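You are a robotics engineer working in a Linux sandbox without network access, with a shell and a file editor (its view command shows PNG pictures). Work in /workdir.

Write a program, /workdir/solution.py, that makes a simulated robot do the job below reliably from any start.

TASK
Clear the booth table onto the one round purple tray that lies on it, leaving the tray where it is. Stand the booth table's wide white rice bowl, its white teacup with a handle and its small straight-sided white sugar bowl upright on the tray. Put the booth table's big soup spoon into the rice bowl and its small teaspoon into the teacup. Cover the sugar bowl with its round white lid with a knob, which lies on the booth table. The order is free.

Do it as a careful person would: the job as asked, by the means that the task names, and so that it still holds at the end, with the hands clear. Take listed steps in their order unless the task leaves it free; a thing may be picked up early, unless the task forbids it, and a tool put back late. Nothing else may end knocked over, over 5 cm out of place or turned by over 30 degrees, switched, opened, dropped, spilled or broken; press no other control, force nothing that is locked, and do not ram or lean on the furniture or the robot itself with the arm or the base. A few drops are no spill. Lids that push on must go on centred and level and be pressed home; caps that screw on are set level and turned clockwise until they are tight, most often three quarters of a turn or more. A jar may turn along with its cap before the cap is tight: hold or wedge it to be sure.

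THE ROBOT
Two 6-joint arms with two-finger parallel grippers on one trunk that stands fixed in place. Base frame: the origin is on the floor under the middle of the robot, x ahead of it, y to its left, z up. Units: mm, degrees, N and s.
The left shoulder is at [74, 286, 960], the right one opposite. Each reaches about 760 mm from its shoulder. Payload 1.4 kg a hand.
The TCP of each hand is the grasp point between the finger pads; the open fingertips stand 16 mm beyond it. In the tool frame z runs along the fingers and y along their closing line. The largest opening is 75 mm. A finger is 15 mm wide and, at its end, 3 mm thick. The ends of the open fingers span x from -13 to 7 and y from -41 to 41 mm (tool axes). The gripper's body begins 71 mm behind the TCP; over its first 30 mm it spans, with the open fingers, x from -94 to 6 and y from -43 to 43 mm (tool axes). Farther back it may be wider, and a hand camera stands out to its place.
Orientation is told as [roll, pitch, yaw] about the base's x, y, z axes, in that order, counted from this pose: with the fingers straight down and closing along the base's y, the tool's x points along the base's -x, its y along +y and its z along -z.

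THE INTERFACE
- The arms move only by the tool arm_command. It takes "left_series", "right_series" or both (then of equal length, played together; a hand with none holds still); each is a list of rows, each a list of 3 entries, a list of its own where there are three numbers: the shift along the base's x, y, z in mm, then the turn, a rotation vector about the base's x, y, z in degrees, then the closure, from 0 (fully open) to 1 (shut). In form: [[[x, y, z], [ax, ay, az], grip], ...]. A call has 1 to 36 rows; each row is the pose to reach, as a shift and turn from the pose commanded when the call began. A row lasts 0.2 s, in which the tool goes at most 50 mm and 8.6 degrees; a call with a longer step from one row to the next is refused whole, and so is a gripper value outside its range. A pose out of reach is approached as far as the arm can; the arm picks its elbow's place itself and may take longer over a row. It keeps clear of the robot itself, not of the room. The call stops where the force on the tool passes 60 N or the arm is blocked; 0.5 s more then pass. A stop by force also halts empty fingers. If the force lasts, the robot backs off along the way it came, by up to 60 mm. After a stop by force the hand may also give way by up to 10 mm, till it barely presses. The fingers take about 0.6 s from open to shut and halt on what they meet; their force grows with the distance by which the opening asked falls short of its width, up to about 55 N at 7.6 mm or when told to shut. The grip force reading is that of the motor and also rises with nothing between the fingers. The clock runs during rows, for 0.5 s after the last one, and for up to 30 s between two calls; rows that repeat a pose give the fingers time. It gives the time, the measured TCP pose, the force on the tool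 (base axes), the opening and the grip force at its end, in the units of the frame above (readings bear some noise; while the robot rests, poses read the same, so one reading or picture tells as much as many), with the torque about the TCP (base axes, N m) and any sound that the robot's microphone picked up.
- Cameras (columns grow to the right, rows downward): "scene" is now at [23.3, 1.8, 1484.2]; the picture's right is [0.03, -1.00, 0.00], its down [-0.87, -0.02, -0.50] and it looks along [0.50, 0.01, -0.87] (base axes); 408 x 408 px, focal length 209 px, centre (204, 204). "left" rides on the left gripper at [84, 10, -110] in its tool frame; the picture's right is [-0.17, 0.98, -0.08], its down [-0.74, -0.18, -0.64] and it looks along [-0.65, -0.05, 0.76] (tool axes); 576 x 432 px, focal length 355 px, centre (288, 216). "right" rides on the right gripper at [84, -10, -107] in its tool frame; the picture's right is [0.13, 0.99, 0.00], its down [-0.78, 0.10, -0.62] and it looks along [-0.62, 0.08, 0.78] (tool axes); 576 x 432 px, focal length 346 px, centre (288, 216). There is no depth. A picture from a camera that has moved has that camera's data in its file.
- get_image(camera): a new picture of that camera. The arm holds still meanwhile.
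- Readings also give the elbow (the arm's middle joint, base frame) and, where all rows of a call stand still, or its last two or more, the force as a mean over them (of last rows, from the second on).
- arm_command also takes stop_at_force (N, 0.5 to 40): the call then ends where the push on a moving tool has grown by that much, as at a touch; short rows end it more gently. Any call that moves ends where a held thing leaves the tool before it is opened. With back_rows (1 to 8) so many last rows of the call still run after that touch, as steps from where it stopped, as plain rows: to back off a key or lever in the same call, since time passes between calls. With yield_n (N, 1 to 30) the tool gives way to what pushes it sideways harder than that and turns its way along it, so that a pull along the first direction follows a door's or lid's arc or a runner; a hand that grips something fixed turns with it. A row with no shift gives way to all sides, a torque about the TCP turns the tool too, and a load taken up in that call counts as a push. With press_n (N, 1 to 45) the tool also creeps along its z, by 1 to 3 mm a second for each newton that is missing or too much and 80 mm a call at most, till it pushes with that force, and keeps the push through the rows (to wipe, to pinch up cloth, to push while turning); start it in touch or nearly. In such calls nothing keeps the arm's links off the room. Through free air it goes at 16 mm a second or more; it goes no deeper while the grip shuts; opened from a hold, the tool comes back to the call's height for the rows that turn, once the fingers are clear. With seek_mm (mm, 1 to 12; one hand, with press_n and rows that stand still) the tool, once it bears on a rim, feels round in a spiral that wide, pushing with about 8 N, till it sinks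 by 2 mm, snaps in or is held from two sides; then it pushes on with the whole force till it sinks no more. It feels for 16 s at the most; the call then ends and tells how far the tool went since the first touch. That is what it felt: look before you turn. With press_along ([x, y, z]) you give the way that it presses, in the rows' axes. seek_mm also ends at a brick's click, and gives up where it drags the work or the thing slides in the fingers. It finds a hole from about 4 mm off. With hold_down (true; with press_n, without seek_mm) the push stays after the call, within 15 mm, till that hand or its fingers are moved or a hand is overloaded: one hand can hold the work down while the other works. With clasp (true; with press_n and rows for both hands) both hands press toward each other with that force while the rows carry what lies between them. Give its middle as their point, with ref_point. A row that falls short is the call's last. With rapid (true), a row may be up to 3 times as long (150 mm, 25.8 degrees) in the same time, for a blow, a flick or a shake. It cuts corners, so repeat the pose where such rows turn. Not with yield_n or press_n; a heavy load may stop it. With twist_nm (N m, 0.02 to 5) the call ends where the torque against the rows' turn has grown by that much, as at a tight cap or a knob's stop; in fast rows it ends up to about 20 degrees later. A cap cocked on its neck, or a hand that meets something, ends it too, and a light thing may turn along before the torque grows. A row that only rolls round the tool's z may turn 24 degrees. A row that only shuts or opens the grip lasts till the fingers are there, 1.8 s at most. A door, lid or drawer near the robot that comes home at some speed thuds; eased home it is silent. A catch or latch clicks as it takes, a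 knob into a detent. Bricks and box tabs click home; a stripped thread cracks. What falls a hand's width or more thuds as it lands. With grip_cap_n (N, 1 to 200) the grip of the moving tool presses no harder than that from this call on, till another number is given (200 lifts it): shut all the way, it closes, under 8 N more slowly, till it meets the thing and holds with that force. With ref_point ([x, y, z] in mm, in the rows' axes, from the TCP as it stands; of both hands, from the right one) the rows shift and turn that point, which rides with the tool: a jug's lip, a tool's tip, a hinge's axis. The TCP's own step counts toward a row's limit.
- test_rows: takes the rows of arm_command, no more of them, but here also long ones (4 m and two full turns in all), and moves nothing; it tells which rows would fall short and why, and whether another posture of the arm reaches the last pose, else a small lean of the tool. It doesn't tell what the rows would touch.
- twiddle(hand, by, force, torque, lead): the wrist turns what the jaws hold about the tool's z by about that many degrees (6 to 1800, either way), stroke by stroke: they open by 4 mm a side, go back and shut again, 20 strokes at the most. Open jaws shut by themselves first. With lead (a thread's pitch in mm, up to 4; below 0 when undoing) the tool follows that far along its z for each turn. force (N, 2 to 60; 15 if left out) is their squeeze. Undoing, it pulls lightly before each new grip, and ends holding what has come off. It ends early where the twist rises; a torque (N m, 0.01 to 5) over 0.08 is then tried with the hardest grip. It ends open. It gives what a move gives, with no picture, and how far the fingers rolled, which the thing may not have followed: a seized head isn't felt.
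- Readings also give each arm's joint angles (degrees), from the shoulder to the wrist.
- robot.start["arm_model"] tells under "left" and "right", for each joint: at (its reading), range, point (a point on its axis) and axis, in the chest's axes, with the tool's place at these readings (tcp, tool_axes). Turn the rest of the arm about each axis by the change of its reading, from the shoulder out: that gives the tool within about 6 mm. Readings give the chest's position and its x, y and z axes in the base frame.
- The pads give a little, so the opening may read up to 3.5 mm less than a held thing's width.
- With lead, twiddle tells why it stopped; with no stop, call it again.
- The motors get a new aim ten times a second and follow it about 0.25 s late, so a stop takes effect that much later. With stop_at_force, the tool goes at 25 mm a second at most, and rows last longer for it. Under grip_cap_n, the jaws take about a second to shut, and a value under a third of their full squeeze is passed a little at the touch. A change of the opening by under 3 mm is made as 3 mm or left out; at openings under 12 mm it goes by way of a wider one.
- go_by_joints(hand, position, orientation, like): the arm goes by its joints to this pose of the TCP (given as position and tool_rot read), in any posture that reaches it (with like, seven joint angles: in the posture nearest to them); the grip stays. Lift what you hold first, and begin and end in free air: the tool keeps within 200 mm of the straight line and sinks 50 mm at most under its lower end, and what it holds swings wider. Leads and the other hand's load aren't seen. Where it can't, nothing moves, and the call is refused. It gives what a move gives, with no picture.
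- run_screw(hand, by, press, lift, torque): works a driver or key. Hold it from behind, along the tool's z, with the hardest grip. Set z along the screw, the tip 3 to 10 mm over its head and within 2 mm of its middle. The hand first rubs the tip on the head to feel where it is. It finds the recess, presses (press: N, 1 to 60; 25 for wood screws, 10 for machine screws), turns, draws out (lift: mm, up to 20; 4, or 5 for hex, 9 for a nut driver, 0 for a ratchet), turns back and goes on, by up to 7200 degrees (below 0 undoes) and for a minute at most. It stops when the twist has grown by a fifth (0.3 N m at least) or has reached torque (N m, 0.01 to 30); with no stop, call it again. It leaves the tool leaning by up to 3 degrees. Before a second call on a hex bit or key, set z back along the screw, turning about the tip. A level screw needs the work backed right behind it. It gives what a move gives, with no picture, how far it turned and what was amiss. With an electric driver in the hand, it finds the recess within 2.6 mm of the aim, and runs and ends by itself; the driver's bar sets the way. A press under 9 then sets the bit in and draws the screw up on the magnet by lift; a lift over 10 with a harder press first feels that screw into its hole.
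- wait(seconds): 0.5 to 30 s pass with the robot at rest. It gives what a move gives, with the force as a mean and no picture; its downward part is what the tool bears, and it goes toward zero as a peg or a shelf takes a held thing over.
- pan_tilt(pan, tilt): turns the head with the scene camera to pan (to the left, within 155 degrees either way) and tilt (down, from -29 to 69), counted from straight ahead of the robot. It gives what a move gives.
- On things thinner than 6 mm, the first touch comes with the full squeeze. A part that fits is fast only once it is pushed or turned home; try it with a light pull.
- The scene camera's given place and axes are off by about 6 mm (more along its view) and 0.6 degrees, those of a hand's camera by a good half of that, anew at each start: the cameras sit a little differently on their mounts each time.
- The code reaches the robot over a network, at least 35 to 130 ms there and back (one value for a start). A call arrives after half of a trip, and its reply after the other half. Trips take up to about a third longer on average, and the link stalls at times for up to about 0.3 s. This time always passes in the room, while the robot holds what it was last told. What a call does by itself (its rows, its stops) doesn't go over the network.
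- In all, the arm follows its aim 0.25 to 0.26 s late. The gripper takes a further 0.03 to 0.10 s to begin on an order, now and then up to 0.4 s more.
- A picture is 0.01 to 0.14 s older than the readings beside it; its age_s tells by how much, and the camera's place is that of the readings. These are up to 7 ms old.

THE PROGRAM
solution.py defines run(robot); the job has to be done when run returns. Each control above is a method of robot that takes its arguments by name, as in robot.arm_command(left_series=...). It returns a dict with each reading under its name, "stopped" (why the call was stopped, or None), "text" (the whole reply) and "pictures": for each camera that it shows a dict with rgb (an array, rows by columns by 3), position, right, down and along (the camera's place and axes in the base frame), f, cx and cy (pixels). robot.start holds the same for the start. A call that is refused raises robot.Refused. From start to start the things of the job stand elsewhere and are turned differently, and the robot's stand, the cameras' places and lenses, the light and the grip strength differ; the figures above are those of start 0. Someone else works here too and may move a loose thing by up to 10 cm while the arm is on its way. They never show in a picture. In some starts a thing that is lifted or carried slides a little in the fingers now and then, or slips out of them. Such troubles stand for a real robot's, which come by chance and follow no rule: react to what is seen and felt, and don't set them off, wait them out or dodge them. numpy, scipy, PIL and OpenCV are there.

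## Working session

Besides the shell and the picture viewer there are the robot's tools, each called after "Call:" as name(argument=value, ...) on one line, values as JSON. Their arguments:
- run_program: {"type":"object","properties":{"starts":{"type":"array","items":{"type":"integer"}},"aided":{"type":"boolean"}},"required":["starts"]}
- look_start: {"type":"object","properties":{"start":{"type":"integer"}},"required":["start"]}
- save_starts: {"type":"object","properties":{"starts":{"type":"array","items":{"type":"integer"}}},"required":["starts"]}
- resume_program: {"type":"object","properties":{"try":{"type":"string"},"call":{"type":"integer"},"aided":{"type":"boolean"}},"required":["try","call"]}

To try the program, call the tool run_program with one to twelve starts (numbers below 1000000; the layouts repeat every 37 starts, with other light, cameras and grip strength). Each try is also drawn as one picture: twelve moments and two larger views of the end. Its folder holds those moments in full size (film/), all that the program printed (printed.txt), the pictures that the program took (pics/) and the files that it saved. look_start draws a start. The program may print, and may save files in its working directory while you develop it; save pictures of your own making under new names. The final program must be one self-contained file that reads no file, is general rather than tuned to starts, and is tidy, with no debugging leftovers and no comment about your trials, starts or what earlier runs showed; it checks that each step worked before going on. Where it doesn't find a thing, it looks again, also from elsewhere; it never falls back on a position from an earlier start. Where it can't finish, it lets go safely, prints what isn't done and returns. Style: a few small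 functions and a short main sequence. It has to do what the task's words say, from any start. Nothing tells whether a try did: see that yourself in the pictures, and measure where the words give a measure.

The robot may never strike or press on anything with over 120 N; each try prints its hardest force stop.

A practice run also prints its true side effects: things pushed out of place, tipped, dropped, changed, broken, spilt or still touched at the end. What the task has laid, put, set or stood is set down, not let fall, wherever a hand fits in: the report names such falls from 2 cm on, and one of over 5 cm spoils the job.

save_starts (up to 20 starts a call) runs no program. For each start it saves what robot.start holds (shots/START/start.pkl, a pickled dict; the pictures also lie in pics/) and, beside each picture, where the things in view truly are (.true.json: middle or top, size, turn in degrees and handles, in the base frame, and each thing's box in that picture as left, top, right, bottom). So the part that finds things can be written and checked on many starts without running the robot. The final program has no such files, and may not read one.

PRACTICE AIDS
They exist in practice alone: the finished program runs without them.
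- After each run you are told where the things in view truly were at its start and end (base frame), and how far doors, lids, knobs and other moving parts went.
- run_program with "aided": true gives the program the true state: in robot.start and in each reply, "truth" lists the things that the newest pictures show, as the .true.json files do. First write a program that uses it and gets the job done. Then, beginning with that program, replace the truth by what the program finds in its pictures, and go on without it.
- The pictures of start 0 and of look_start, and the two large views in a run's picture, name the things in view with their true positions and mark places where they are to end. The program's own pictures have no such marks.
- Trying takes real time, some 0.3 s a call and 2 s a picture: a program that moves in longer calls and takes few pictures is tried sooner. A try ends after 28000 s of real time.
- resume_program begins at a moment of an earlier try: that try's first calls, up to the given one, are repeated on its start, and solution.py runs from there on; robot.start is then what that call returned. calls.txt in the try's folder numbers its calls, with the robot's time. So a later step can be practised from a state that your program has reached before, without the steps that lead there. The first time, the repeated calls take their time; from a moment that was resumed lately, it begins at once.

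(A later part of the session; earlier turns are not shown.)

```bash
cd /workdir && wc -l src/*.py && cat src/a_head.py src/b_plan.py
```

```text
  227 src/a_head.py
  293 src/b_plan.py
  142 src/c_arm.py
  296 src/d_see.py
   59 src/dev.py
  429 src/e_job.py
 1446 total
"""Clears the booth table onto its tray: three dishes, the sugar bowl's lid and two spoons.

Lengths are in mm, angles in degrees, weights in N; poses are 4x4 matrices in the base frame.
"""
import itertools
from collections import Counter
from contextlib import suppress
from dataclasses import dataclass, field

import cv2
import numpy as np
from scipy import interpolate, ndimage, spatial
from scipy.spatial.transform import Rotation

UP = np.array([0.0, 0.0, 1.0])
SHOULDERS = {"left": np.array([60.0, 300.0, 960.0]), "right": np.array([60.0, -300.0, 960.0])}
SHOULDER_OUT, UPPER_ARM, FOREARM, WRIST, ELBOW_BEND = 20.0, 264.0, 252.2, 74.0, 13.76
WRIST_IN_TOOL = np.array([-44.0, 0.0, -166.3])
JOINT_LOW = np.array([-145.0, -85.0, 27.0, -85.5, -85.0, -115.0])
JOINT_HIGH = np.array([145.0, 115.0, 168.0, 85.5, 85.0, 115.0])
JOINT_LAG = np.array([0.21, 0.8, 0.39, 0.34, 0.35, 0.22])
JOINT_STIFFNESS = np.array([24.4, 24.4, 24.4, 3.05, 3.05, 3.05])
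PLATE_MIDDLE, PLATE_HALF = np.array([40.0, 0.0, 827.0]), np.array([122.0, 435.0, 25.0])
MAX_OPENING, KNOB_OPENING, GRASP_OPENING, PLATE_MARGIN, HAND_WEIGHT = 75.0, 48.0, 36.0, 16.0, 0.23


@dataclass(frozen=True)
class Round:
    """A round thing: the radius, height and half thickness of its rim, its widest radius, its top,
    the slant of its wall at the rim, and its profile as (radius, height) from the foot up."""
    rim: float
    height: float
    lip: float
    radius: float
    top: float
    flare: float = 0.0
    profile: tuple = ()


@dataclass(frozen=True)
class Spoon:
    """A spoon lies along its x axis, head ahead; pitch and seat tell how it rests in its dish."""
    length: float
    top: float
    head: tuple
    handle: tuple
    grip_at: float
    pitch: float
    seat: tuple


SHAPES = {
    "tray": Round(200.0, 27.0, 2.0, 202.0, 29.0),
    "rice bowl": Round(60.3, 58.0, 2.0, 62.5, 60.0, 11.0, ((30, 5), (40, 12), (50, 23), (57.6, 37), (60.5, 48), (61.8, 56))),
    "teacup": Round(42.3, 60.2, 1.8, 44.0, 62.0, 7.0, ((25, 6), (31, 14), (37.5, 23), (40.6, 34), (42.1, 47), (43.3, 58))),
    "sugar bowl": Round(36.7, 63.0, 2.2, 44.5, 65.0, -8.0,
                        ((31.5, 4), (36.6, 11), (41.3, 19), (44.7, 29), (43.4, 40), (40.1, 51), (38.8, 58), (38.9, 63))),
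    "lid": Round(36.4, 8.7, 2.0, 39.0, 36.0, 0.0, ((32.5, 1), (32.5, 5), (37.4, 7), (38.4, 8.7), (37.4, 10.5), (30.5, 13.1),
                                                   (19.7, 16), (7.9, 17.7), (5.1, 22), (8.2, 26.3), (9.8, 31))),
    "teaspoon": Spoon(140.0, 14.0, (22.0, 14.3), (4.2, 2.0), -30.0, 52.0, (2.0, 33.0)),
    "soup spoon": Spoon(177.0, 18.0, (23.5, 22.5), (5.5, 2.5), -42.0, 35.0, (5.0, 28.0)),
}
WEIGHTS = {"rice bowl": 2.85, "teacup": 1.55, "sugar bowl": 1.9, "lid": 0.5, "teaspoon": 0.1, "soup spoon": 0.2}
DISHES = ("rice bowl", "teacup", "sugar bowl")
SPOONS = ("teaspoon", "soup spoon")
HOMES = {"lid": "sugar bowl", "teaspoon": "teacup", "soup spoon": "rice bowl"}
JOB = DISHES + tuple(HOMES)
TABLE_HEIGHT, TRAY_FLOOR, TRAY_USABLE, TRAY_FLAT = 750.0, 4.0, 126.0, 146.0
LID_SEAT, KNOB_HEIGHT = 58.0, 31.0
LEAST_SCORE = {"tray": 0.25, "lid": 0.5, **dict.fromkeys(DISHES, 0.5), **dict.fromkeys(SPOONS, 0.38)}
LEAST_SPOT, CLOSE_UP = 0.4, 0.65
ANY_HEIGHT, KNOWN_HEIGHT = (-14, -5, 4, 13, 22), range(-12, 13, 3)
MAX_TRIES, MAX_STEPS = 6, 20


class Failed(Exception):
    """A step did not work."""


@dataclass
class World:
    """What is known: each thing's pose, the bare places on the table, and the tool poses that led to nothing."""
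    poses: dict = field(default_factory=dict)
    bare: np.ndarray = field(default_factory=lambda: np.empty((0, 3)))
    failed: list = field(default_factory=list)

    @property
    def table(self):
        return self.poses["tray"][2, 3] if "tray" in self.poses else TABLE_HEIGHT

    def is_raised(self, name):
        """Whether a lid or spoon is known to lie on or in a dish."""
        return name in self.poses and self.poses[name][2, 3] > self.table + 35

    def shift(self, by):
        """Each camera and posture sees the whole table a little elsewhere."""
        self.poses = {name: shifted(pose, by) for name, pose in self.poses.items()}
        self.bare = self.bare + by


# ---------------------------------------------------------------- geometry

def frame(xyz=(0.0, 0.0, 0.0), order="Z", *angles):
    """Poses from places and intrinsic Euler angles; the arguments broadcast."""
    xyz = np.asarray(xyz, float)
    *angles, _ = np.broadcast_arrays(*(angles or (0.0,)), xyz[..., 0])
    turn = Rotation.from_euler(order, np.stack(angles, -1).reshape(-1, len(order)), degrees=True)
    out = np.zeros(angles[0].shape + (4, 4))
    out[..., :3, :3] = turn.as_matrix().reshape(angles[0].shape + (3, 3))
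    out[..., :3, 3], out[..., 3, 3] = xyz, 1.0
    return out


def tool(xyz, yaw, side, lean):
    """Tool poses: lean points the fingers away from the camera's side, side along their closing line."""
    return frame(xyz, "ZXY", yaw, side, 180.0 - np.asarray(lean))


def tool_angles(pose):
    yaw, side, pitch = Rotation.from_matrix(pose[:3, :3]).as_euler("ZXY", degrees=True)
    return np.array([yaw, side, wrap(180.0 - pitch)])


def wrap(angle):
    return (angle + 180.0) % 360.0 - 180.0


def heading(vector):
    return np.degrees(np.arctan2(vector[..., 1], vector[..., 0]))


def level_vector(angle):
    angle = np.radians(angle)
    return np.stack([np.cos(angle), np.sin(angle), np.zeros_like(angle)], -1)


def norm(vector):
    return np.linalg.norm(vector, axis=-1)


def unit(vector):
    return vector / (norm(vector)[..., None] + 1e-9)


def place(pose):
    return pose[..., :3, 3]


def apart(a, b):
    """The level distance between two poses."""
    return norm(a[..., :2, 3] - b[..., :2, 3])


def shifted(pose, shift):
    out = np.array(pose)
    out[..., :3, 3] += shift
    return out


def carried(pose, points):
    """Points given in a pose's own axes, in the base frame."""
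    return points @ np.swapaxes(pose[..., :3, :3], -1, -2) + pose[..., None, :3, 3]


def top_of(name, pose):
    """The middle of a rim, of the lid's knob or of a spoon."""
    return carried(pose, (8.0 if name in SPOONS else KNOB_HEIGHT if name == "lid" else SHAPES[name].height) * UP[None])[0]


def turn_between(a, b):
    return Rotation.from_matrix(b[..., :3, :3] @ np.swapaxes(a[..., :3, :3], -1, -2)).as_rotvec(degrees=True)


def stepped(pose, shift, turn):
    out = shifted(pose, shift)
    out[:3, :3] = Rotation.from_rotvec(turn, degrees=True).as_matrix() @ pose[:3, :3]
    return out


def tilt_between(a, b):
    """The turn that brings the z axis of one pose to that of another."""
    axis = np.cross(a[:3, 2], b[:3, 2])
    return unit(axis) * np.degrees(np.arctan2(norm(axis), a[:3, 2] @ b[:3, 2]))


def combinations(*ranges):
    return [grid.ravel().astype(float) for grid in np.meshgrid(*ranges, indexing="ij")]


def grid(middle, reach, step, heights=(0,)):
    x, y, z = combinations(np.arange(-reach, reach + 1, step), np.arange(-reach, reach + 1, step), heights)
    return middle + np.column_stack([x, y, z])[np.hypot(x, y) <= reach]


def joints_of(hand, pose):
    """The joint angles for tool poses; beyond reach the elbow comes out straight."""
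    x, y, z = (pose[..., :3, k] for k in range(3))
    wrist = place(pose) + pose[..., :3, :3] @ WRIST_IN_TOOL - SHOULDERS[hand]
    out = level_vector(heading(wrist))
    pitch = np.arctan2((z * out).sum(-1), z[..., 2]) % (2 * np.pi)
    swing = np.arcsin(np.clip((z * np.cross(UP, out)).sum(-1), -1, 1))
    back = np.cos(pitch)[..., None] * out - np.sin(pitch)[..., None] * UP
    roll = np.arctan2((back * y).sum(-1), (back * x).sum(-1))
    far = norm(wrist[..., :2]) - SHOULDER_OUT - WRIST * np.sin(pitch)
    high = wrist[..., 2] - WRIST * np.cos(pitch)
    bend = np.arccos(np.clip((far ** 2 + high ** 2 - UPPER_ARM ** 2 - FOREARM ** 2) / (2 * UPPER_ARM * FOREARM), -1, 1))
    shoulder = np.arctan2(far, high) - np.arctan2(FOREARM * np.sin(bend), UPPER_ARM + FOREARM * np.cos(bend))
    elbow = bend + np.radians(ELBOW_BEND)
    return np.degrees(np.stack([np.radians(heading(wrist)), shoulder, elbow, pitch - shoulder - elbow, swing, roll], -1))


def pose_of(hand, joints):
    """The tool poses for joint angles."""
    base, shoulder, elbow, wrist, swing, roll = np.moveaxis(joints, -1, 0)
    return (frame(SHOULDERS[hand], "Z", base) @ frame((SHOULDER_OUT, 0, 0), "Y", shoulder)
            @ frame(UPPER_ARM * UP, "Y", elbow - ELBOW_BEND) @ frame(FOREARM * UP, "Y", wrist + ELBOW_BEND)
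            @ frame(WRIST * UP, "XZ", -swing, -roll) @ frame(-WRIST_IN_TOOL))


def within_reach(hand, path, margin=0.0):
    """The same poses, drawn toward the shoulder or tipped where a joint would come within this margin of its limit."""
    pulls = np.arange(0, 160, 4.0)
    inward = level_vector(heading(SHOULDERS[hand] - place(path)))
    joints = joints_of(hand, np.array([shifted(path, pull * inward) for pull in pulls]))
    allowed = np.clip(joints, JOINT_LOW + margin, JOINT_HIGH - margin)
    best = (norm(joints - allowed) + pulls[:, None] / 10).argmin(0)
    return pose_of(hand, allowed[best, range(len(path))])

# ---------------------------------------------------------------- planning

def hand_balls(opening):
    """Balls (x, y, z, radius in tool axes) that cover the hand; the first four are the fingers' ends."""
    fingers = [(-3, 2, 8, 8), (-6, 4, -8, 11), (-4, 9, -32, 14), (-24, 7, -32, 13), (-4, 13, -56, 17), (-44, 13, -56, 18)]
    balls = [(x, side * (opening / 2 + y), z, r) for x, y, z, r in fingers for side in (-1, 1)]
    balls += [(x, y, -82, 20) for x in (-79, -12) for y in (-31, 0, 31)]
    return np.array(balls + [(-44, 0, -125, 38), (-44, 0, -175, 42), (20, 0, -120, 12), (55, 0, -118, 14), (90, 0, -116, 24)], float)


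def thing_balls(name):
    """Balls (x, y, z, radius in its own axes) that cover a thing."""
    shape = SHAPES[name]
    if name in SPOONS:
        return np.array([(x * shape.length, 0, 9, 8) for x in np.linspace(-0.46, 0.4, 7)])
    ring = (shape.radius - 12) * level_vector(np.arange(0, 360, 30.0)) + (shape.top - 12) * UP
    foot = 18 * level_vector(np.arange(0, 360, 90.0)) + 12 * UP
    handle = [(57, 0, 45), (50, 0, 30)] if name == "teacup" else np.empty((0, 3))
    if name == "lid":
        ring[:, 2] = 12
    return np.pad(np.vstack([ring, foot, handle]), ((0, 0), (0, 1)), constant_values=12)


def gap_to(name, pose, points):
    """The distances of points from a thing."""
    local, shape = (points - place(pose)) @ pose[:3, :3], SHAPES[name]
    if name in SPOONS:
        local[..., 0] -= np.clip(local[..., 0], -shape.length / 2, shape.length / 2)
        return norm(local - 6 * UP) - 12
    out, over = norm(local[..., :2]) - shape.radius, local[..., 2] - shape.top
    if name == "tray":
        out = np.abs(out + 7) - 7
    gap = np.hypot(np.maximum(out, 0), np.maximum(over, 0)) + np.minimum(np.maximum(out, over), 0)
    return np.minimum(gap, norm(local - (52, 0, 41)) - 18) if name == "teacup" else gap


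def plate_gap(points):
    return norm(np.maximum(np.abs(points - PLATE_MIDDLE) - PLATE_HALF, 0))


def clearance(world, pose, balls, skip=(), table=True):
    """The least gap between balls that ride on each pose and the things, the table and the robot's plate."""
    points = carried(pose, balls[:, :3])
    gap = plate_gap(points) - PLATE_MARGIN
    if table:
        gap = np.minimum(gap, points[..., 2] - world.table + 8)
    for name, where in world.poses.items():
        if name not in skip:
            gap = np.minimum(gap, gap_to(name, where, points))
    return (gap - balls[:, 3]).min(-1)


def off_plate(pose, balls):
    """The same pose, pushed ahead till the balls that ride on it are clear of the robot's plate."""
    poses = frame(np.outer(range(0, 120, 2), (1, 0, 0))) @ pose
    return poses[np.argmax(clearance(World(), poses, balls, table=False) > 6)]


def crowding(gap, least=6.0, ample=24.0):
    return np.where(gap < least, np.inf, 2.0 * (np.maximum(ample - gap, 0) / (ample - least)) ** 2)


def strain(hand, pose):
    """How near to the joints' limits tool poses are; infinite beyond them."""
    joints = joints_of(hand, pose)
    room = np.minimum(joints - JOINT_LOW, JOINT_HIGH - joints)
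    return np.where(room.min(-1) < 0, np.inf, (np.maximum(1 - room / (10, 10, 25, 8, 20, 10), 0) ** 2).sum(-1))


def doubt(world, poses):
    """A cost for tool poses like those that have led to nothing."""
    return sum(1.5 * np.exp(-((poses - pose)[..., :3, :3] ** 2).sum((-1, -2)) / 0.4 - (apart(poses, pose) / 70) ** 2)
               for pose in world.failed)


def hand_cost(world, hand, name, poses):
    """The cost of tool poses in which a hand takes or leaves the named thing."""
    cost = strain(hand, poses) + 0.3 * strain(hand, shifted(poses, 30 * UP)) + doubt(world, poses)
    fit = np.isfinite(cost)
    balls = hand_balls(GRASP_OPENING)
    cost[fit] += crowding(np.minimum(clearance(world, poses[fit], balls[4:], (name,)),
                                     clearance(world, poses[fit], balls[:4], (name, HOMES.get(name)), table=False)))
    return cost


def holds_of(name):
    """The ways to hold a thing, as tool poses in its own axes, and their costs."""
    shape = SHAPES[name]
    if name in SPOONS:
        along, yaw, lean = combinations((-15, 0, 22, 44), (0, 180), (-50, -40, -28, -14, 0, 10, 20, 30, 38))
        holds = tool((shape.grip_at + along)[:, None] * (1, 0, 0) + 7 * UP, yaw, 0, lean) @ frame((3, 0, -10))
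        return holds, (lean / 35) ** 2 + (along / 20) ** 2
    if name == "lid":
        yaw, lean = combinations(range(0, 360, 15), range(-30, 56, 5))
        return tool(KNOB_HEIGHT * UP, yaw, 0, lean) @ frame((1.5, 0, -5)), ((lean - 10) / 30) ** 2
    around, flip, lean = combinations(range(0, 360, 15), (-1, 1), (-25, -12, 0, 10, 20, 28, 35, 42, 48))
    point = (shape.rim - 6 * np.tan(np.radians(shape.flare))) * level_vector(around) + (shape.top - 6) * UP
    by_handle = (name == "teacup") & (np.abs(wrap(around)) < 60)
    return tool(point, around + 90 * flip, flip * shape.flare, lean) @ frame((4, 0, 0)), np.where(by_handle, np.inf, (lean / 40) ** 2)


def grasps_of(name):
    """For each hold (columns) the tool poses that lead to it, and their costs: a spoon turns in line as the fingers shut."""
    holds, costs = holds_of(name)
    skew, roll = combinations(*(((0, -20, 20, -35, 35), (0, -15, 15, -28, 28)) if name in SPOONS else ((0,), (0,))))
    pinch = carried(holds, np.array([(-3, 0, 10)]))[:, 0]
    grasps = frame(pinch, "ZX", skew[:, None], roll[:, None]) @ frame(-pinch) @ holds
    return grasps, costs / 2 + ((skew / 15) ** 2 + (roll / 10) ** 2)[:, None]


def load_cost(world, name, poses):
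    """The cost of leaving a thing in these poses, by how close it comes to others."""
    gap = clearance(world, poses, thing_balls(name), (name, HOMES.get(name)), table=False)
    return 0.3 * crowding(gap, 3.0, 15.0)


def seats_in(name, dish):
    """The poses in which a lid or spoon may be left on or in the dish with this pose, and their costs."""
    if name == "lid":
        yaw = np.arange(0, 360, 15.0)
        return frame(place(dish) + LID_SEAT * UP, "Z", yaw), np.zeros(len(yaw))
    shape = SHAPES[name]
    yaw, steeper, roll = combinations(range(0, 360, 15), (0, 8), range(-60, 61, 15))
    head = place(dish) + shape.seat[0] * level_vector(yaw) + shape.seat[1] * UP
    poses = frame(head, "ZYX", yaw, shape.pitch + steeper, roll) @ frame((shape.head[0] - shape.length / 2, 0, -6))
    return poses, (roll / 35) ** 2 + steeper / 8


def standing(points, step=15):
    """Upright poses at these points, turned every way."""
    return frame(np.reshape(points, (-1, 1, 3)), "Z", np.arange(0, 360.0, step)).reshape(-1, 4, 4)


def pair_costs(world, hand, name, poses):
    """The costs of each hold (columns) on the thing in each of these poses (rows)."""
    holds, cost = holds_of(name)
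    return hand_cost(world, hand, name, poses[:, None] @ holds) + cost / 2


@dataclass
class Move:
    """One hand takes a thing with a grasp, carries it with a hold and leaves it in the goal pose."""
    cost: float
    name: str
    hand: str
    grasp: np.ndarray
    hold: np.ndarray
    goal: np.ndarray
    final: bool


RELAY_COST = 3.0


def best_grasps(world, hand, name):
    """For each hold the best grasp and its cost; a thing that seems just out of reach is tried all the same."""
    (grasps, grasp_costs), pose = grasps_of(name), world.poses[name]
    for nearer in (0, 12, 24):
        supposed = shifted(pose, nearer * level_vector(heading(SHOULDERS[hand] - place(pose))))
        costs = hand_cost(world, hand, name, supposed @ grasps) + grasp_costs + nearer
        if np.isfinite(costs.min()):
            break
    return grasps[costs.argmin(0), range(costs.shape[1])], costs.min(0)


def seating_costs(name, holds):
    """A spoon held near its head takes the fingers into its dish, and a hand that leans far cannot see under the lid."""
    if name in SPOONS:
        return np.where(carried(holds, np.array([(-3, 0, 10)]))[:, 0, 0] > -25, np.inf, 0)
    return 16 * np.maximum(-holds[:, 2, 0] - 0.57, 0) * (name == "lid")


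def plan_move(world, name, goals, goal_costs):
    """The best move to one of the goals, or else to a bare place from which a hand can take it there."""
    holds, moves, grasps, take, leave = holds_of(name)[0], [], {}, {}, {}
    goal_costs = (goal_costs + load_cost(world, name, goals))[:, None]
    for hand in SHOULDERS:
        grasps[hand], take[hand] = best_grasps(world, hand, name)
        leave[hand] = pair_costs(world, hand, name, goals) + goal_costs + seating_costs(name, holds)
        total = take[hand] + leave[hand]
        goal, k = np.unravel_index(total.argmin(), total.shape)
        moves.append(Move(total.min(), name, hand, grasps[hand][k], holds[k], goals[goal], True))
    if min(move.cost for move in moves) > RELAY_COST + min(cost.min() for cost in leave.values()) and len(world.bare):
        stops = standing(world.bare, 30 if name in SPOONS else 90)
        there = {hand: pair_costs(world, hand, name, stops) for hand in SHOULDERS}
        onward = np.min([(there[hand] + leave[hand].min(0)).min(1) for hand in SHOULDERS], 0)
        onward = 1.2 * onward + crowding(clearance(world, stops, thing_balls(name), (name,), table=False), 20.0, 60.0)
        for hand in SHOULDERS:
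            total = take[hand] + 0.3 * there[hand] + (onward + apart(stops, world.poses[name]) / 500)[:, None]
            stop, k = np.unravel_index(total.argmin(), total.shape)
            moves.append(Move(total.min() + RELAY_COST, name, hand, grasps[hand][k], holds[k], stops[stop], False))
    return min(moves, key=lambda move: move.cost)


def slot_costs(world, dish, slots):
    """How hard it is to stand a dish at each slot and to bring its lid or spoon there."""
    bare, total = World({"tray": world.poses["tray"]}), 0.0
    extra = next(name for name, home in HOMES.items() if home == dish)
    seats, seat_costs = seats_in(extra, np.eye(4))
    every = len(seats) if extra == "lid" else 2
    for name, goals, costs in ((dish, np.eye(4)[None], np.zeros(1)), (extra, seats[::every], seat_costs[::every])):
        poses, options = (frame(slots)[:, None] @ goals).reshape(-1, 4, 4), []
        for hand in SHOULDERS:
            take = pair_costs(bare, hand, name, world.poses[name][None])[0] if name in world.poses else np.zeros(1)
            take = np.minimum(take if name in SPOONS else take.min(), RELAY_COST)
            leave = (pair_costs(bare, hand, name, poses) + take).min(1)
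            options.append((leave.reshape(len(slots), -1) + costs).min(1))
        total = total + np.min(options, 0) * (2.0 if name == "lid" else 1.0)
    return total


def tray_slots(world):
    """The places on the half of the tray that faces the robot."""
    middle = place(world.poses["tray"])
    angle, out = combinations(np.arange(-110, 111, 10), (TRAY_USABLE, 100, 70, 35))
    return middle + out[:, None] * level_vector(heading(-middle) + angle) + TRAY_FLOOR * UP


def share_tray(world, dishes):
    """A place for every known dish: a slot for the named ones, clear of the others and easy to reach."""
    slots = tray_slots(world)
    options = {dish: slots if dish in dishes else place(world.poses[dish])[None] for dish in DISHES if dish in world.poses}
    index = dict(zip(options, np.ix_(*(range(len(places)) for places in options.values()))))
    total = sum(slot_costs(world, dish, slots)[index[dish]] for dish in dishes)
    for a, b in itertools.combinations(options, 2):
        if a in dishes or b in dishes:
            gap = norm(options[a][index[a]] - options[b][index[b]]) - SHAPES[a].radius - SHAPES[b].radius
            total = total + crowding(gap, 14.0, 45.0)
    if not np.isfinite(total.min()):
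        raise Failed("there is no room within reach on the tray")
    return {dish: options[dish][k] for dish, k in zip(options, np.unravel_index(total.argmin(), total.shape))}


def plan_dish(world, dishes):
    """The next move of a dish toward the tray; the one that will stand between the others goes first."""
    slots = share_tray(world, dishes)
    middle = np.mean(list(slots.values()), 0)
    moves = [plan_move(world, dish, standing(slots[dish]), 0.0) for dish in dishes]
    return min(moves, key=lambda move: move.cost + norm(slots[move.name] - middle) / 20)


def arc(hand, start, end, height):
    """Poses from start to end that swing round the shoulder at this height at least, without tipping the hand."""
    def terms(pose):
        offset = place(pose) - SHOULDERS[hand]
        yaw, side, lean = tool_angles(pose)
        return np.array([heading(offset), norm(offset[:2]), pose[2, 3], wrap(yaw - heading(offset)), side, lean])

    corners = np.array([terms(start), terms(start), terms(end), terms(end)])
    corners[1:3, 2] = np.maximum(corners[1:3, 2], height)
    way = np.vstack([np.linspace(corners[k], corners[k + 1], count) for k, count in enumerate((8, 48, 8))])
    points = SHOULDERS[hand] * (1, 1, 0) + way[:, 1:2] * level_vector(way[:, 0]) + way[:, 2:3] * UP
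    from_ends = np.minimum(norm(points - points[0]), norm(points - points[-1]))
    margin = np.outer(np.minimum(from_ends / 60, 1), (0, 0, 11, 3, 3, 0))
    return within_reach(hand, tool(points, way[:, 0] + way[:, 3], way[:, 4], way[:, 5]), margin)


def plan_path(world, hand, start, end, balls, skip=()):
    """The lowest arc on which the hand and its load keep clear of everything."""
    best, best_gap = None, -np.inf
    for height in np.arange(min(start[2, 3], end[2, 3]), 1101.0, 10.0):
        path = arc(hand, start, end, height)
        gaps = clearance(world, path, balls, skip)
        ends = min(gaps[:8].min() - min(gaps[0], 20), gaps[-8:].min() - min(gaps[-1], 20)) + 28
        gap = min(gaps[8:-8].min(), ends)
        if gap > best_gap + 1:
            best, best_gap = path, gap
        if gap > 22:
            break
    if best_gap < 3:
        raise Failed("no clear way for the %s hand" % hand)
    return best


def stand_off(world, hand, pose, balls, name):
    """The pose drawn back toward the hand's camera as far as there is room, so that it sees all of the named thing."""
    poses = pose @ frame(np.outer((0, 15, 30, 45, 60), (0.6, 0, -0.8)))
    free = np.isfinite(strain(hand, poses)) & (clearance(world, poses, balls, (name,)) > 14)
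    return poses[np.cumprod(free[1:]).sum()]


def plan_look(world, hand, sight, balls, point, like=None):
    """The cost and pose in which a hand's camera sees a point well; sight is its line of view in tool axes."""
    yaw, side, lean = combinations(range(0, 360, 15), range(-40, 41, 10), range(-30, 41, 10))
    poses = tool(point, yaw, side, lean) @ frame(-sight[1])
    line = carried(poses, np.linspace(*sight, 12))
    cost = (0.3 * strain(hand, poses) + doubt(world, poses) + 3 * (1 + unit(line[:, -1] - line[:, 0])[:, 2])
            + crowding(clearance(world, poses, balls), 15.0, 40.0)
            + crowding(plate_gap(line).min(1), 10.0, 60.0))
    if like is not None:
        cost += (norm(turn_between(like, poses)) / 60) ** 2
    return cost.min(), poses[cost.argmin()]
```

```bash
cd /workdir && cat src/c_arm.py src/dev.py build.sh ed.py
```

```text
# ---------------------------------------------------------------- moving

class Arm:
    """One arm, with the pose that it is told to take (aim) and the one that it reads (pose)."""

    def __init__(self, robot, hand):
        self.robot, self.hand, self.opening = robot, hand, MAX_OPENING
        self.read(robot.start)
        self.aim = self.bound_for = self.pose
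        self.move, self.weight = None, 0.0
        self.mount = np.linalg.inv(self.pose) @ camera_pose(robot.start["pictures"][hand])
        self.sight = carried(self.mount, np.array([(0, 0, 0), (0, -65, 283)]))
        self.mount_errors = grid(0, 13, 1, range(-13, 14))
        self.mount_evidence = -(norm(self.mount_errors) / 50) ** 2
        self.pose_in(robot.start["pictures"][hand])

    def read(self, reply):
        self.pose = frame(reply[self.hand + "_position"], "xyz", *reply[self.hand + "_tool_rot"]) @ tool((0, 0, 0), 0, 0, 0)
        self.width, self.elbow = reply[self.hand + "_grip_width"], np.array(reply[self.hand + "_elbow"])
        self.joints = list(reply[self.hand + "_joint angles"])

    def holds(self):
        return self.opening == 0 and self.width > 0.8

    def balls(self):
        """Balls in tool axes that cover the hand and what it holds."""
        balls = hand_balls(max(self.width, self.opening))
        if not self.holds():
            return balls
        load = thing_balls(self.move.name)
        return np.vstack([balls, np.column_stack([carried(np.linalg.inv(self.move.hold), load[:, :3]), load[:, 3]])])

    def pose_in(self, picture):
        """Takes the pose that goes with a picture; where it shows the open fingers tells how far the camera sits off its place."""
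        self.pose = camera_pose(picture) @ np.linalg.inv(self.mount)
        if self.opening == MAX_OPENING:
            self.mount_evidence += finger_evidence(View(picture), self.pose @ frame(self.mount_errors), self.width) ** 3

    def view(self):
        picture = self.robot.get_image(camera=self.hand)["pictures"][self.hand]
        self.pose_in(picture)
        error = self.pose[:3, :3] @ self.mount_errors[self.mount_evidence.argmax()]
        SPY.log[-1]["error"] = error; print("#", SPY.n, "mount", self.hand, error @ self.pose[:3, :3], file=SPY.trace)
        return View(picture, hand_hulls(self.pose, self.width), error)

    def hulls(self):
        """The corners of convex bodies that cover the arm."""
        joints = [SHOULDERS[self.hand], self.elbow, carried(self.pose, 1.4 * WRIST_IN_TOOL[None])[0], place(self.pose)]
        boxes = [box_corners(joint - 40, joint + 40) for joint in joints]
        return [np.vstack(pair) for pair in zip(boxes, boxes[1:])]

    def stay(self):
        """Makes the pose that the arm reads its aim."""
        self.aim = self.pose
        angles = Rotation.from_matrix((self.aim @ tool((0, 0, 0), 0, 0, 0))[:3, :3]).as_euler("xyz", degrees=True)
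        with suppress(self.robot.Refused):
            self.read(self.robot.go_by_joints(hand=self.hand, position=place(self.aim).tolist(),
                                              orientation=angles.tolist(), like=self.joints))
            say("   stayed", place(self.pose) - place(self.aim))

    def send(self, poses):
        """One call with a row for each pose; a stop ends the step."""
        rows = [[(place(pose) - place(self.aim)).tolist(), turn_between(self.aim, pose).tolist(),
                 1 - self.opening / MAX_OPENING] for pose in poses]
        try:
            reply = self.robot.arm_command(**{self.hand + "_series": rows})
        except self.robot.Refused as refusal:
            raise Failed("the %s arm refused: %s" % (self.hand, refusal)) from None
        self.read(reply)
        self.aim = poses[-1]
        if reply["stopped"] or "out of reach" in reply["text"] or norm(place(self.aim) - place(self.pose)) > 45:
            self.stay()
            raise Failed("the %s arm stopped: %s" % (self.hand, reply["stopped"] or "it fell short"))

    def follow(self, path, pace):
        """Moves the aim along the poses, gently at both ends."""
        path = np.concatenate([self.aim[None], path])
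        shifts, turns = np.diff(place(path), axis=0), turn_between(path[:-1], path[1:])
        length = np.r_[0, np.cumsum(np.maximum(norm(shifts) / 46, norm(turns) / 8.2) / pace + 1e-9)]
        count = int(np.ceil(length[-1])) + 2
        speed = np.minimum(np.minimum(np.arange(count), np.arange(count)[::-1]) + 1, 3)
        marks = np.interp(np.cumsum(speed) / speed.sum() * length[-1], length, np.arange(len(path)))
        legs = np.minimum(marks.astype(int), len(shifts) - 1)
        poses = [stepped(path[k], part * shifts[k], part * turns[k]) for k, part in zip(legs, marks - legs)]
        for first in range(0, count, 36):
            self.send(poses[first:first + 36])

    def droop(self, joints):
        """How far the weights of the hand and of its load turn each joint back."""
        poses = pose_of(self.hand, joints + np.eye(7, 6))
        energy = HAND_WEIGHT * poses[:, 2, 3]
        if self.weight:
            middle = carried(poses @ np.linalg.inv(self.move.hold), SHAPES[self.move.name].top / 2 * UP[None])
            energy += self.weight * middle[:, 0, 2]
        return (energy[:6] - energy[6]) / JOINT_STIFFNESS

    def ease(self, target, pace=0.2):
        """Goes straight to a pose close by, with each joint's aim ahead by as much as weight and friction hold it back."""
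        now, aim, goal = joints_of(self.hand, np.array([self.pose, self.aim, *within_reach(self.hand, target[None])]))
        moves = np.minimum(np.abs(goal - now) / 0.15, 1)
        lead = moves * np.sign(goal - now) * JOINT_LAG + (1 - moves) * np.clip(aim - now - self.droop(now), -JOINT_LAG, JOINT_LAG)
        self.follow(off_plate(pose_of(self.hand, goal + lead + self.droop(goal)), hand_balls(self.width))[None], pace)

    def settle(self, target):
        """Eases to a pose till the hand is right over or under it."""
        for _ in range(3):
            self.ease(target)
            if apart(self.pose, target) < 1.2:
                break

    def travel(self, world, target):
        """Goes clear of everything to a pose, more slowly with a load, and sees that the load is still there."""
        self.bound_for, load = target, (self.move.name,) if self.opening == 0 else ()
        if self.holds() or not load:
            path = plan_path(world, self.hand, self.aim, off_plate(target, self.balls()), self.balls(), load)
            self.follow(path, 0.6 if load else 1.0)
        if load and not self.holds():
            raise Failed("the %s has left the fingers" % load)

    def grip(self, opening):
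        self.opening = min(opening, MAX_OPENING)
        self.send([self.aim] * 3)

    def let_go(self, away):
        """Leaves the load's weight to what it rests on, opens the fingers and draws them away."""
        self.weight = 0.0
        with suppress(Failed):
            self.follow(self.pose[None], 0.2)
        self.grip(self.width + 16)
        self.ease(shifted(self.pose, away))

    def touch_down(self, target, beyond, step=4.0):
        """Sinks to the target and at most so far beyond it; tells whether the hand came to bear on something."""
        reached = [np.inf, np.inf]
        for height in np.arange(4 * step, -beyond - 1, -step):
            self.ease(shifted(target, height * UP))
            reached.append(self.pose[2, 3] - target[2, 3])
            if reached[-3] - reached[-1] < 0.7 * step and reached[-1] - height > 5 + 2 * self.weight:
                return True
        return False


# ---------------------------------------------------------------- dev helpers
import pickle, os, time, traceback
np.set_printoptions(precision=1, suppress=True, linewidth=200)
NAMES={'used rice bowl':'rice bowl','used teacup':'teacup','sugar bowl':'sugar bowl','sugar bowl lid':'lid','used soup spoon':'soup spoon','teaspoon':'teaspoon','tray':'tray','serving tray':'tray'}
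class Spy:
    def __init__(s,robot):
        s.r=robot; s.start=robot.start; s.Refused=robot.Refused; s.T={}; s.log=[]; s.eases=[]; s.last=robot.start; s.tag=''; s.n=0; s.trace=open('trace.txt','w'); s.note(robot.start); s.t0=time.time()
    def note(s,d):
        for t in d.get('truth',[]) or []:
            if t['name'] in NAMES: s.T[NAMES[t['name']]]=t
    def __getattr__(s,k):
        def f(**kw):
            d=getattr(s.r,k)(**kw); s.note(d); s.n+=1
            if k=='get_image':
                c=kw['camera']; p=dict(d['pictures'][c]); p.pop('rgb')
                s.log.append({**{a:b for a,b in s.last.items() if a not in('pictures','text')},'pictures':{c:p},'cam':c,'tag':s.tag,'T':dict(s.T),'n':s.n,'found':[]})
                print(s.n,'image',c,s.tag,file=s.trace)
            elif 'left_position' in d:
                s.last=d
                for h in ('left','right'):
                    if h+'_series' in kw:
                        extra=[l for l in d['text'].split('\n') if not l.startswith(('left_','right_','time','chest','head','left joints','right joints'))]
                        print(s.n,d['time'],h[0],len(kw[h+'_series']),np.array(kw[h+'_series'][-1][0]),d[h+'_position'],d[h+'_tool_rot'],'F',d[h+'_wrist_force'],'w',d[h+'_grip_width'],d[h+'_grip_force'],extra or '',file=s.trace)
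                        if extra: print('  !!',s.n,str(extra)[:200])
            s.trace.flush()
            return d
        return f
    def show(s,n):
        t=s.T.get(n); return t and (t.get('centre'),t['yaw'],t.get('tilt'),t.get('foot_top_z'))
    def save(s): pickle.dump(s.log,open('log.pkl','wb')); pickle.dump(s.eases,open('eases.pkl','wb'))
def say(*a):
    print('#',SPY.n,*a,file=SPY.trace)
    if a[0] not in('MOVE','   lid at','   touch','   head error'): print(SPY.n,*a)
def note(what,name,score,pose,view=None):
    if pose is None: return print('#  ',what,name,'none',file=SPY.trace)
    print('#  ',SPY.n,what,name,'%.2f'%score,carried(pose,SHAPES[name].top/2*UP[None])[0],'yaw %.0f'%heading(pose[:3,0]),'tilt',tilt_between(np.eye(4),pose)[:2],SPY.show(name) or '',file=SPY.trace)
    if view is not None or what=='survey':
        SPY.log[-1]['found'].append((name,pose.copy(),score,what)); SPY.log[-1]['tag']+='%s %s %.2f '%(what,name,score)
def true_pose(name,t,z):
    c=np.array(t.get('centre',t.get('top'))); c[2]=t['foot_top_z'][0] if 'foot_top_z' in t else z
    if name=='teacup': c-=13*level_vector(t['yaw'])
    return frame(c,'Z',t['yaw'])
def lid_at(arm,target):
    if SPY.T:
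        R=frame((0,0,0),'Z',tool_angles(target)[0])[:3,:3]
        say('   lid at',(place(arm.pose)-place(target))@R,'true',(np.subtract(SPY.show('lid')[0],SPY.show('sugar bowl')[0])-44*UP)@R,SPY.show('lid')[2],SPY.show('sugar bowl'))
_ease=Arm.ease
def ease(s,target,pace=0.2):
    p,a=s.pose,s.aim; _ease(s,target,pace)
    if 'SPY' in globals(): SPY.eases.append((SPY.n,s.hand,s.move.name if s.holds() else '',p,a,target,s.aim,s.pose))
Arm.ease=ease
_run=globals().get('run')
def run(robot):
    global SPY
    SPY=Spy(robot)
    try: globals().get('main',_run)(SPY)
    finally: SPY.save(); print('real %.0fs'%(time.time()-SPY.t0))
cat src/{a_head,b_plan,d_see,c_arm,e_job,dev}.py $1 > solution.py && python3 -c "import runpy; runpy.run_path('solution.py')"
def sub(f,*pairs):
    f='src/'+f+'.py'; s=open(f).read()
    for a,b in zip(pairs[::2],pairs[1::2]):
        assert s.count(a)==1,(f,a,s.count(a))
        s=s.replace(a,b)
    open(f,'w').write(s)
def swap(f,start,end,text):
    f='src/'+f+'.py'; s=open(f).read(); i=s.index(start); j=s.index(end,i) if end else len(s)
    open(f,'w').write(s[:i]+text+s[j:])
```

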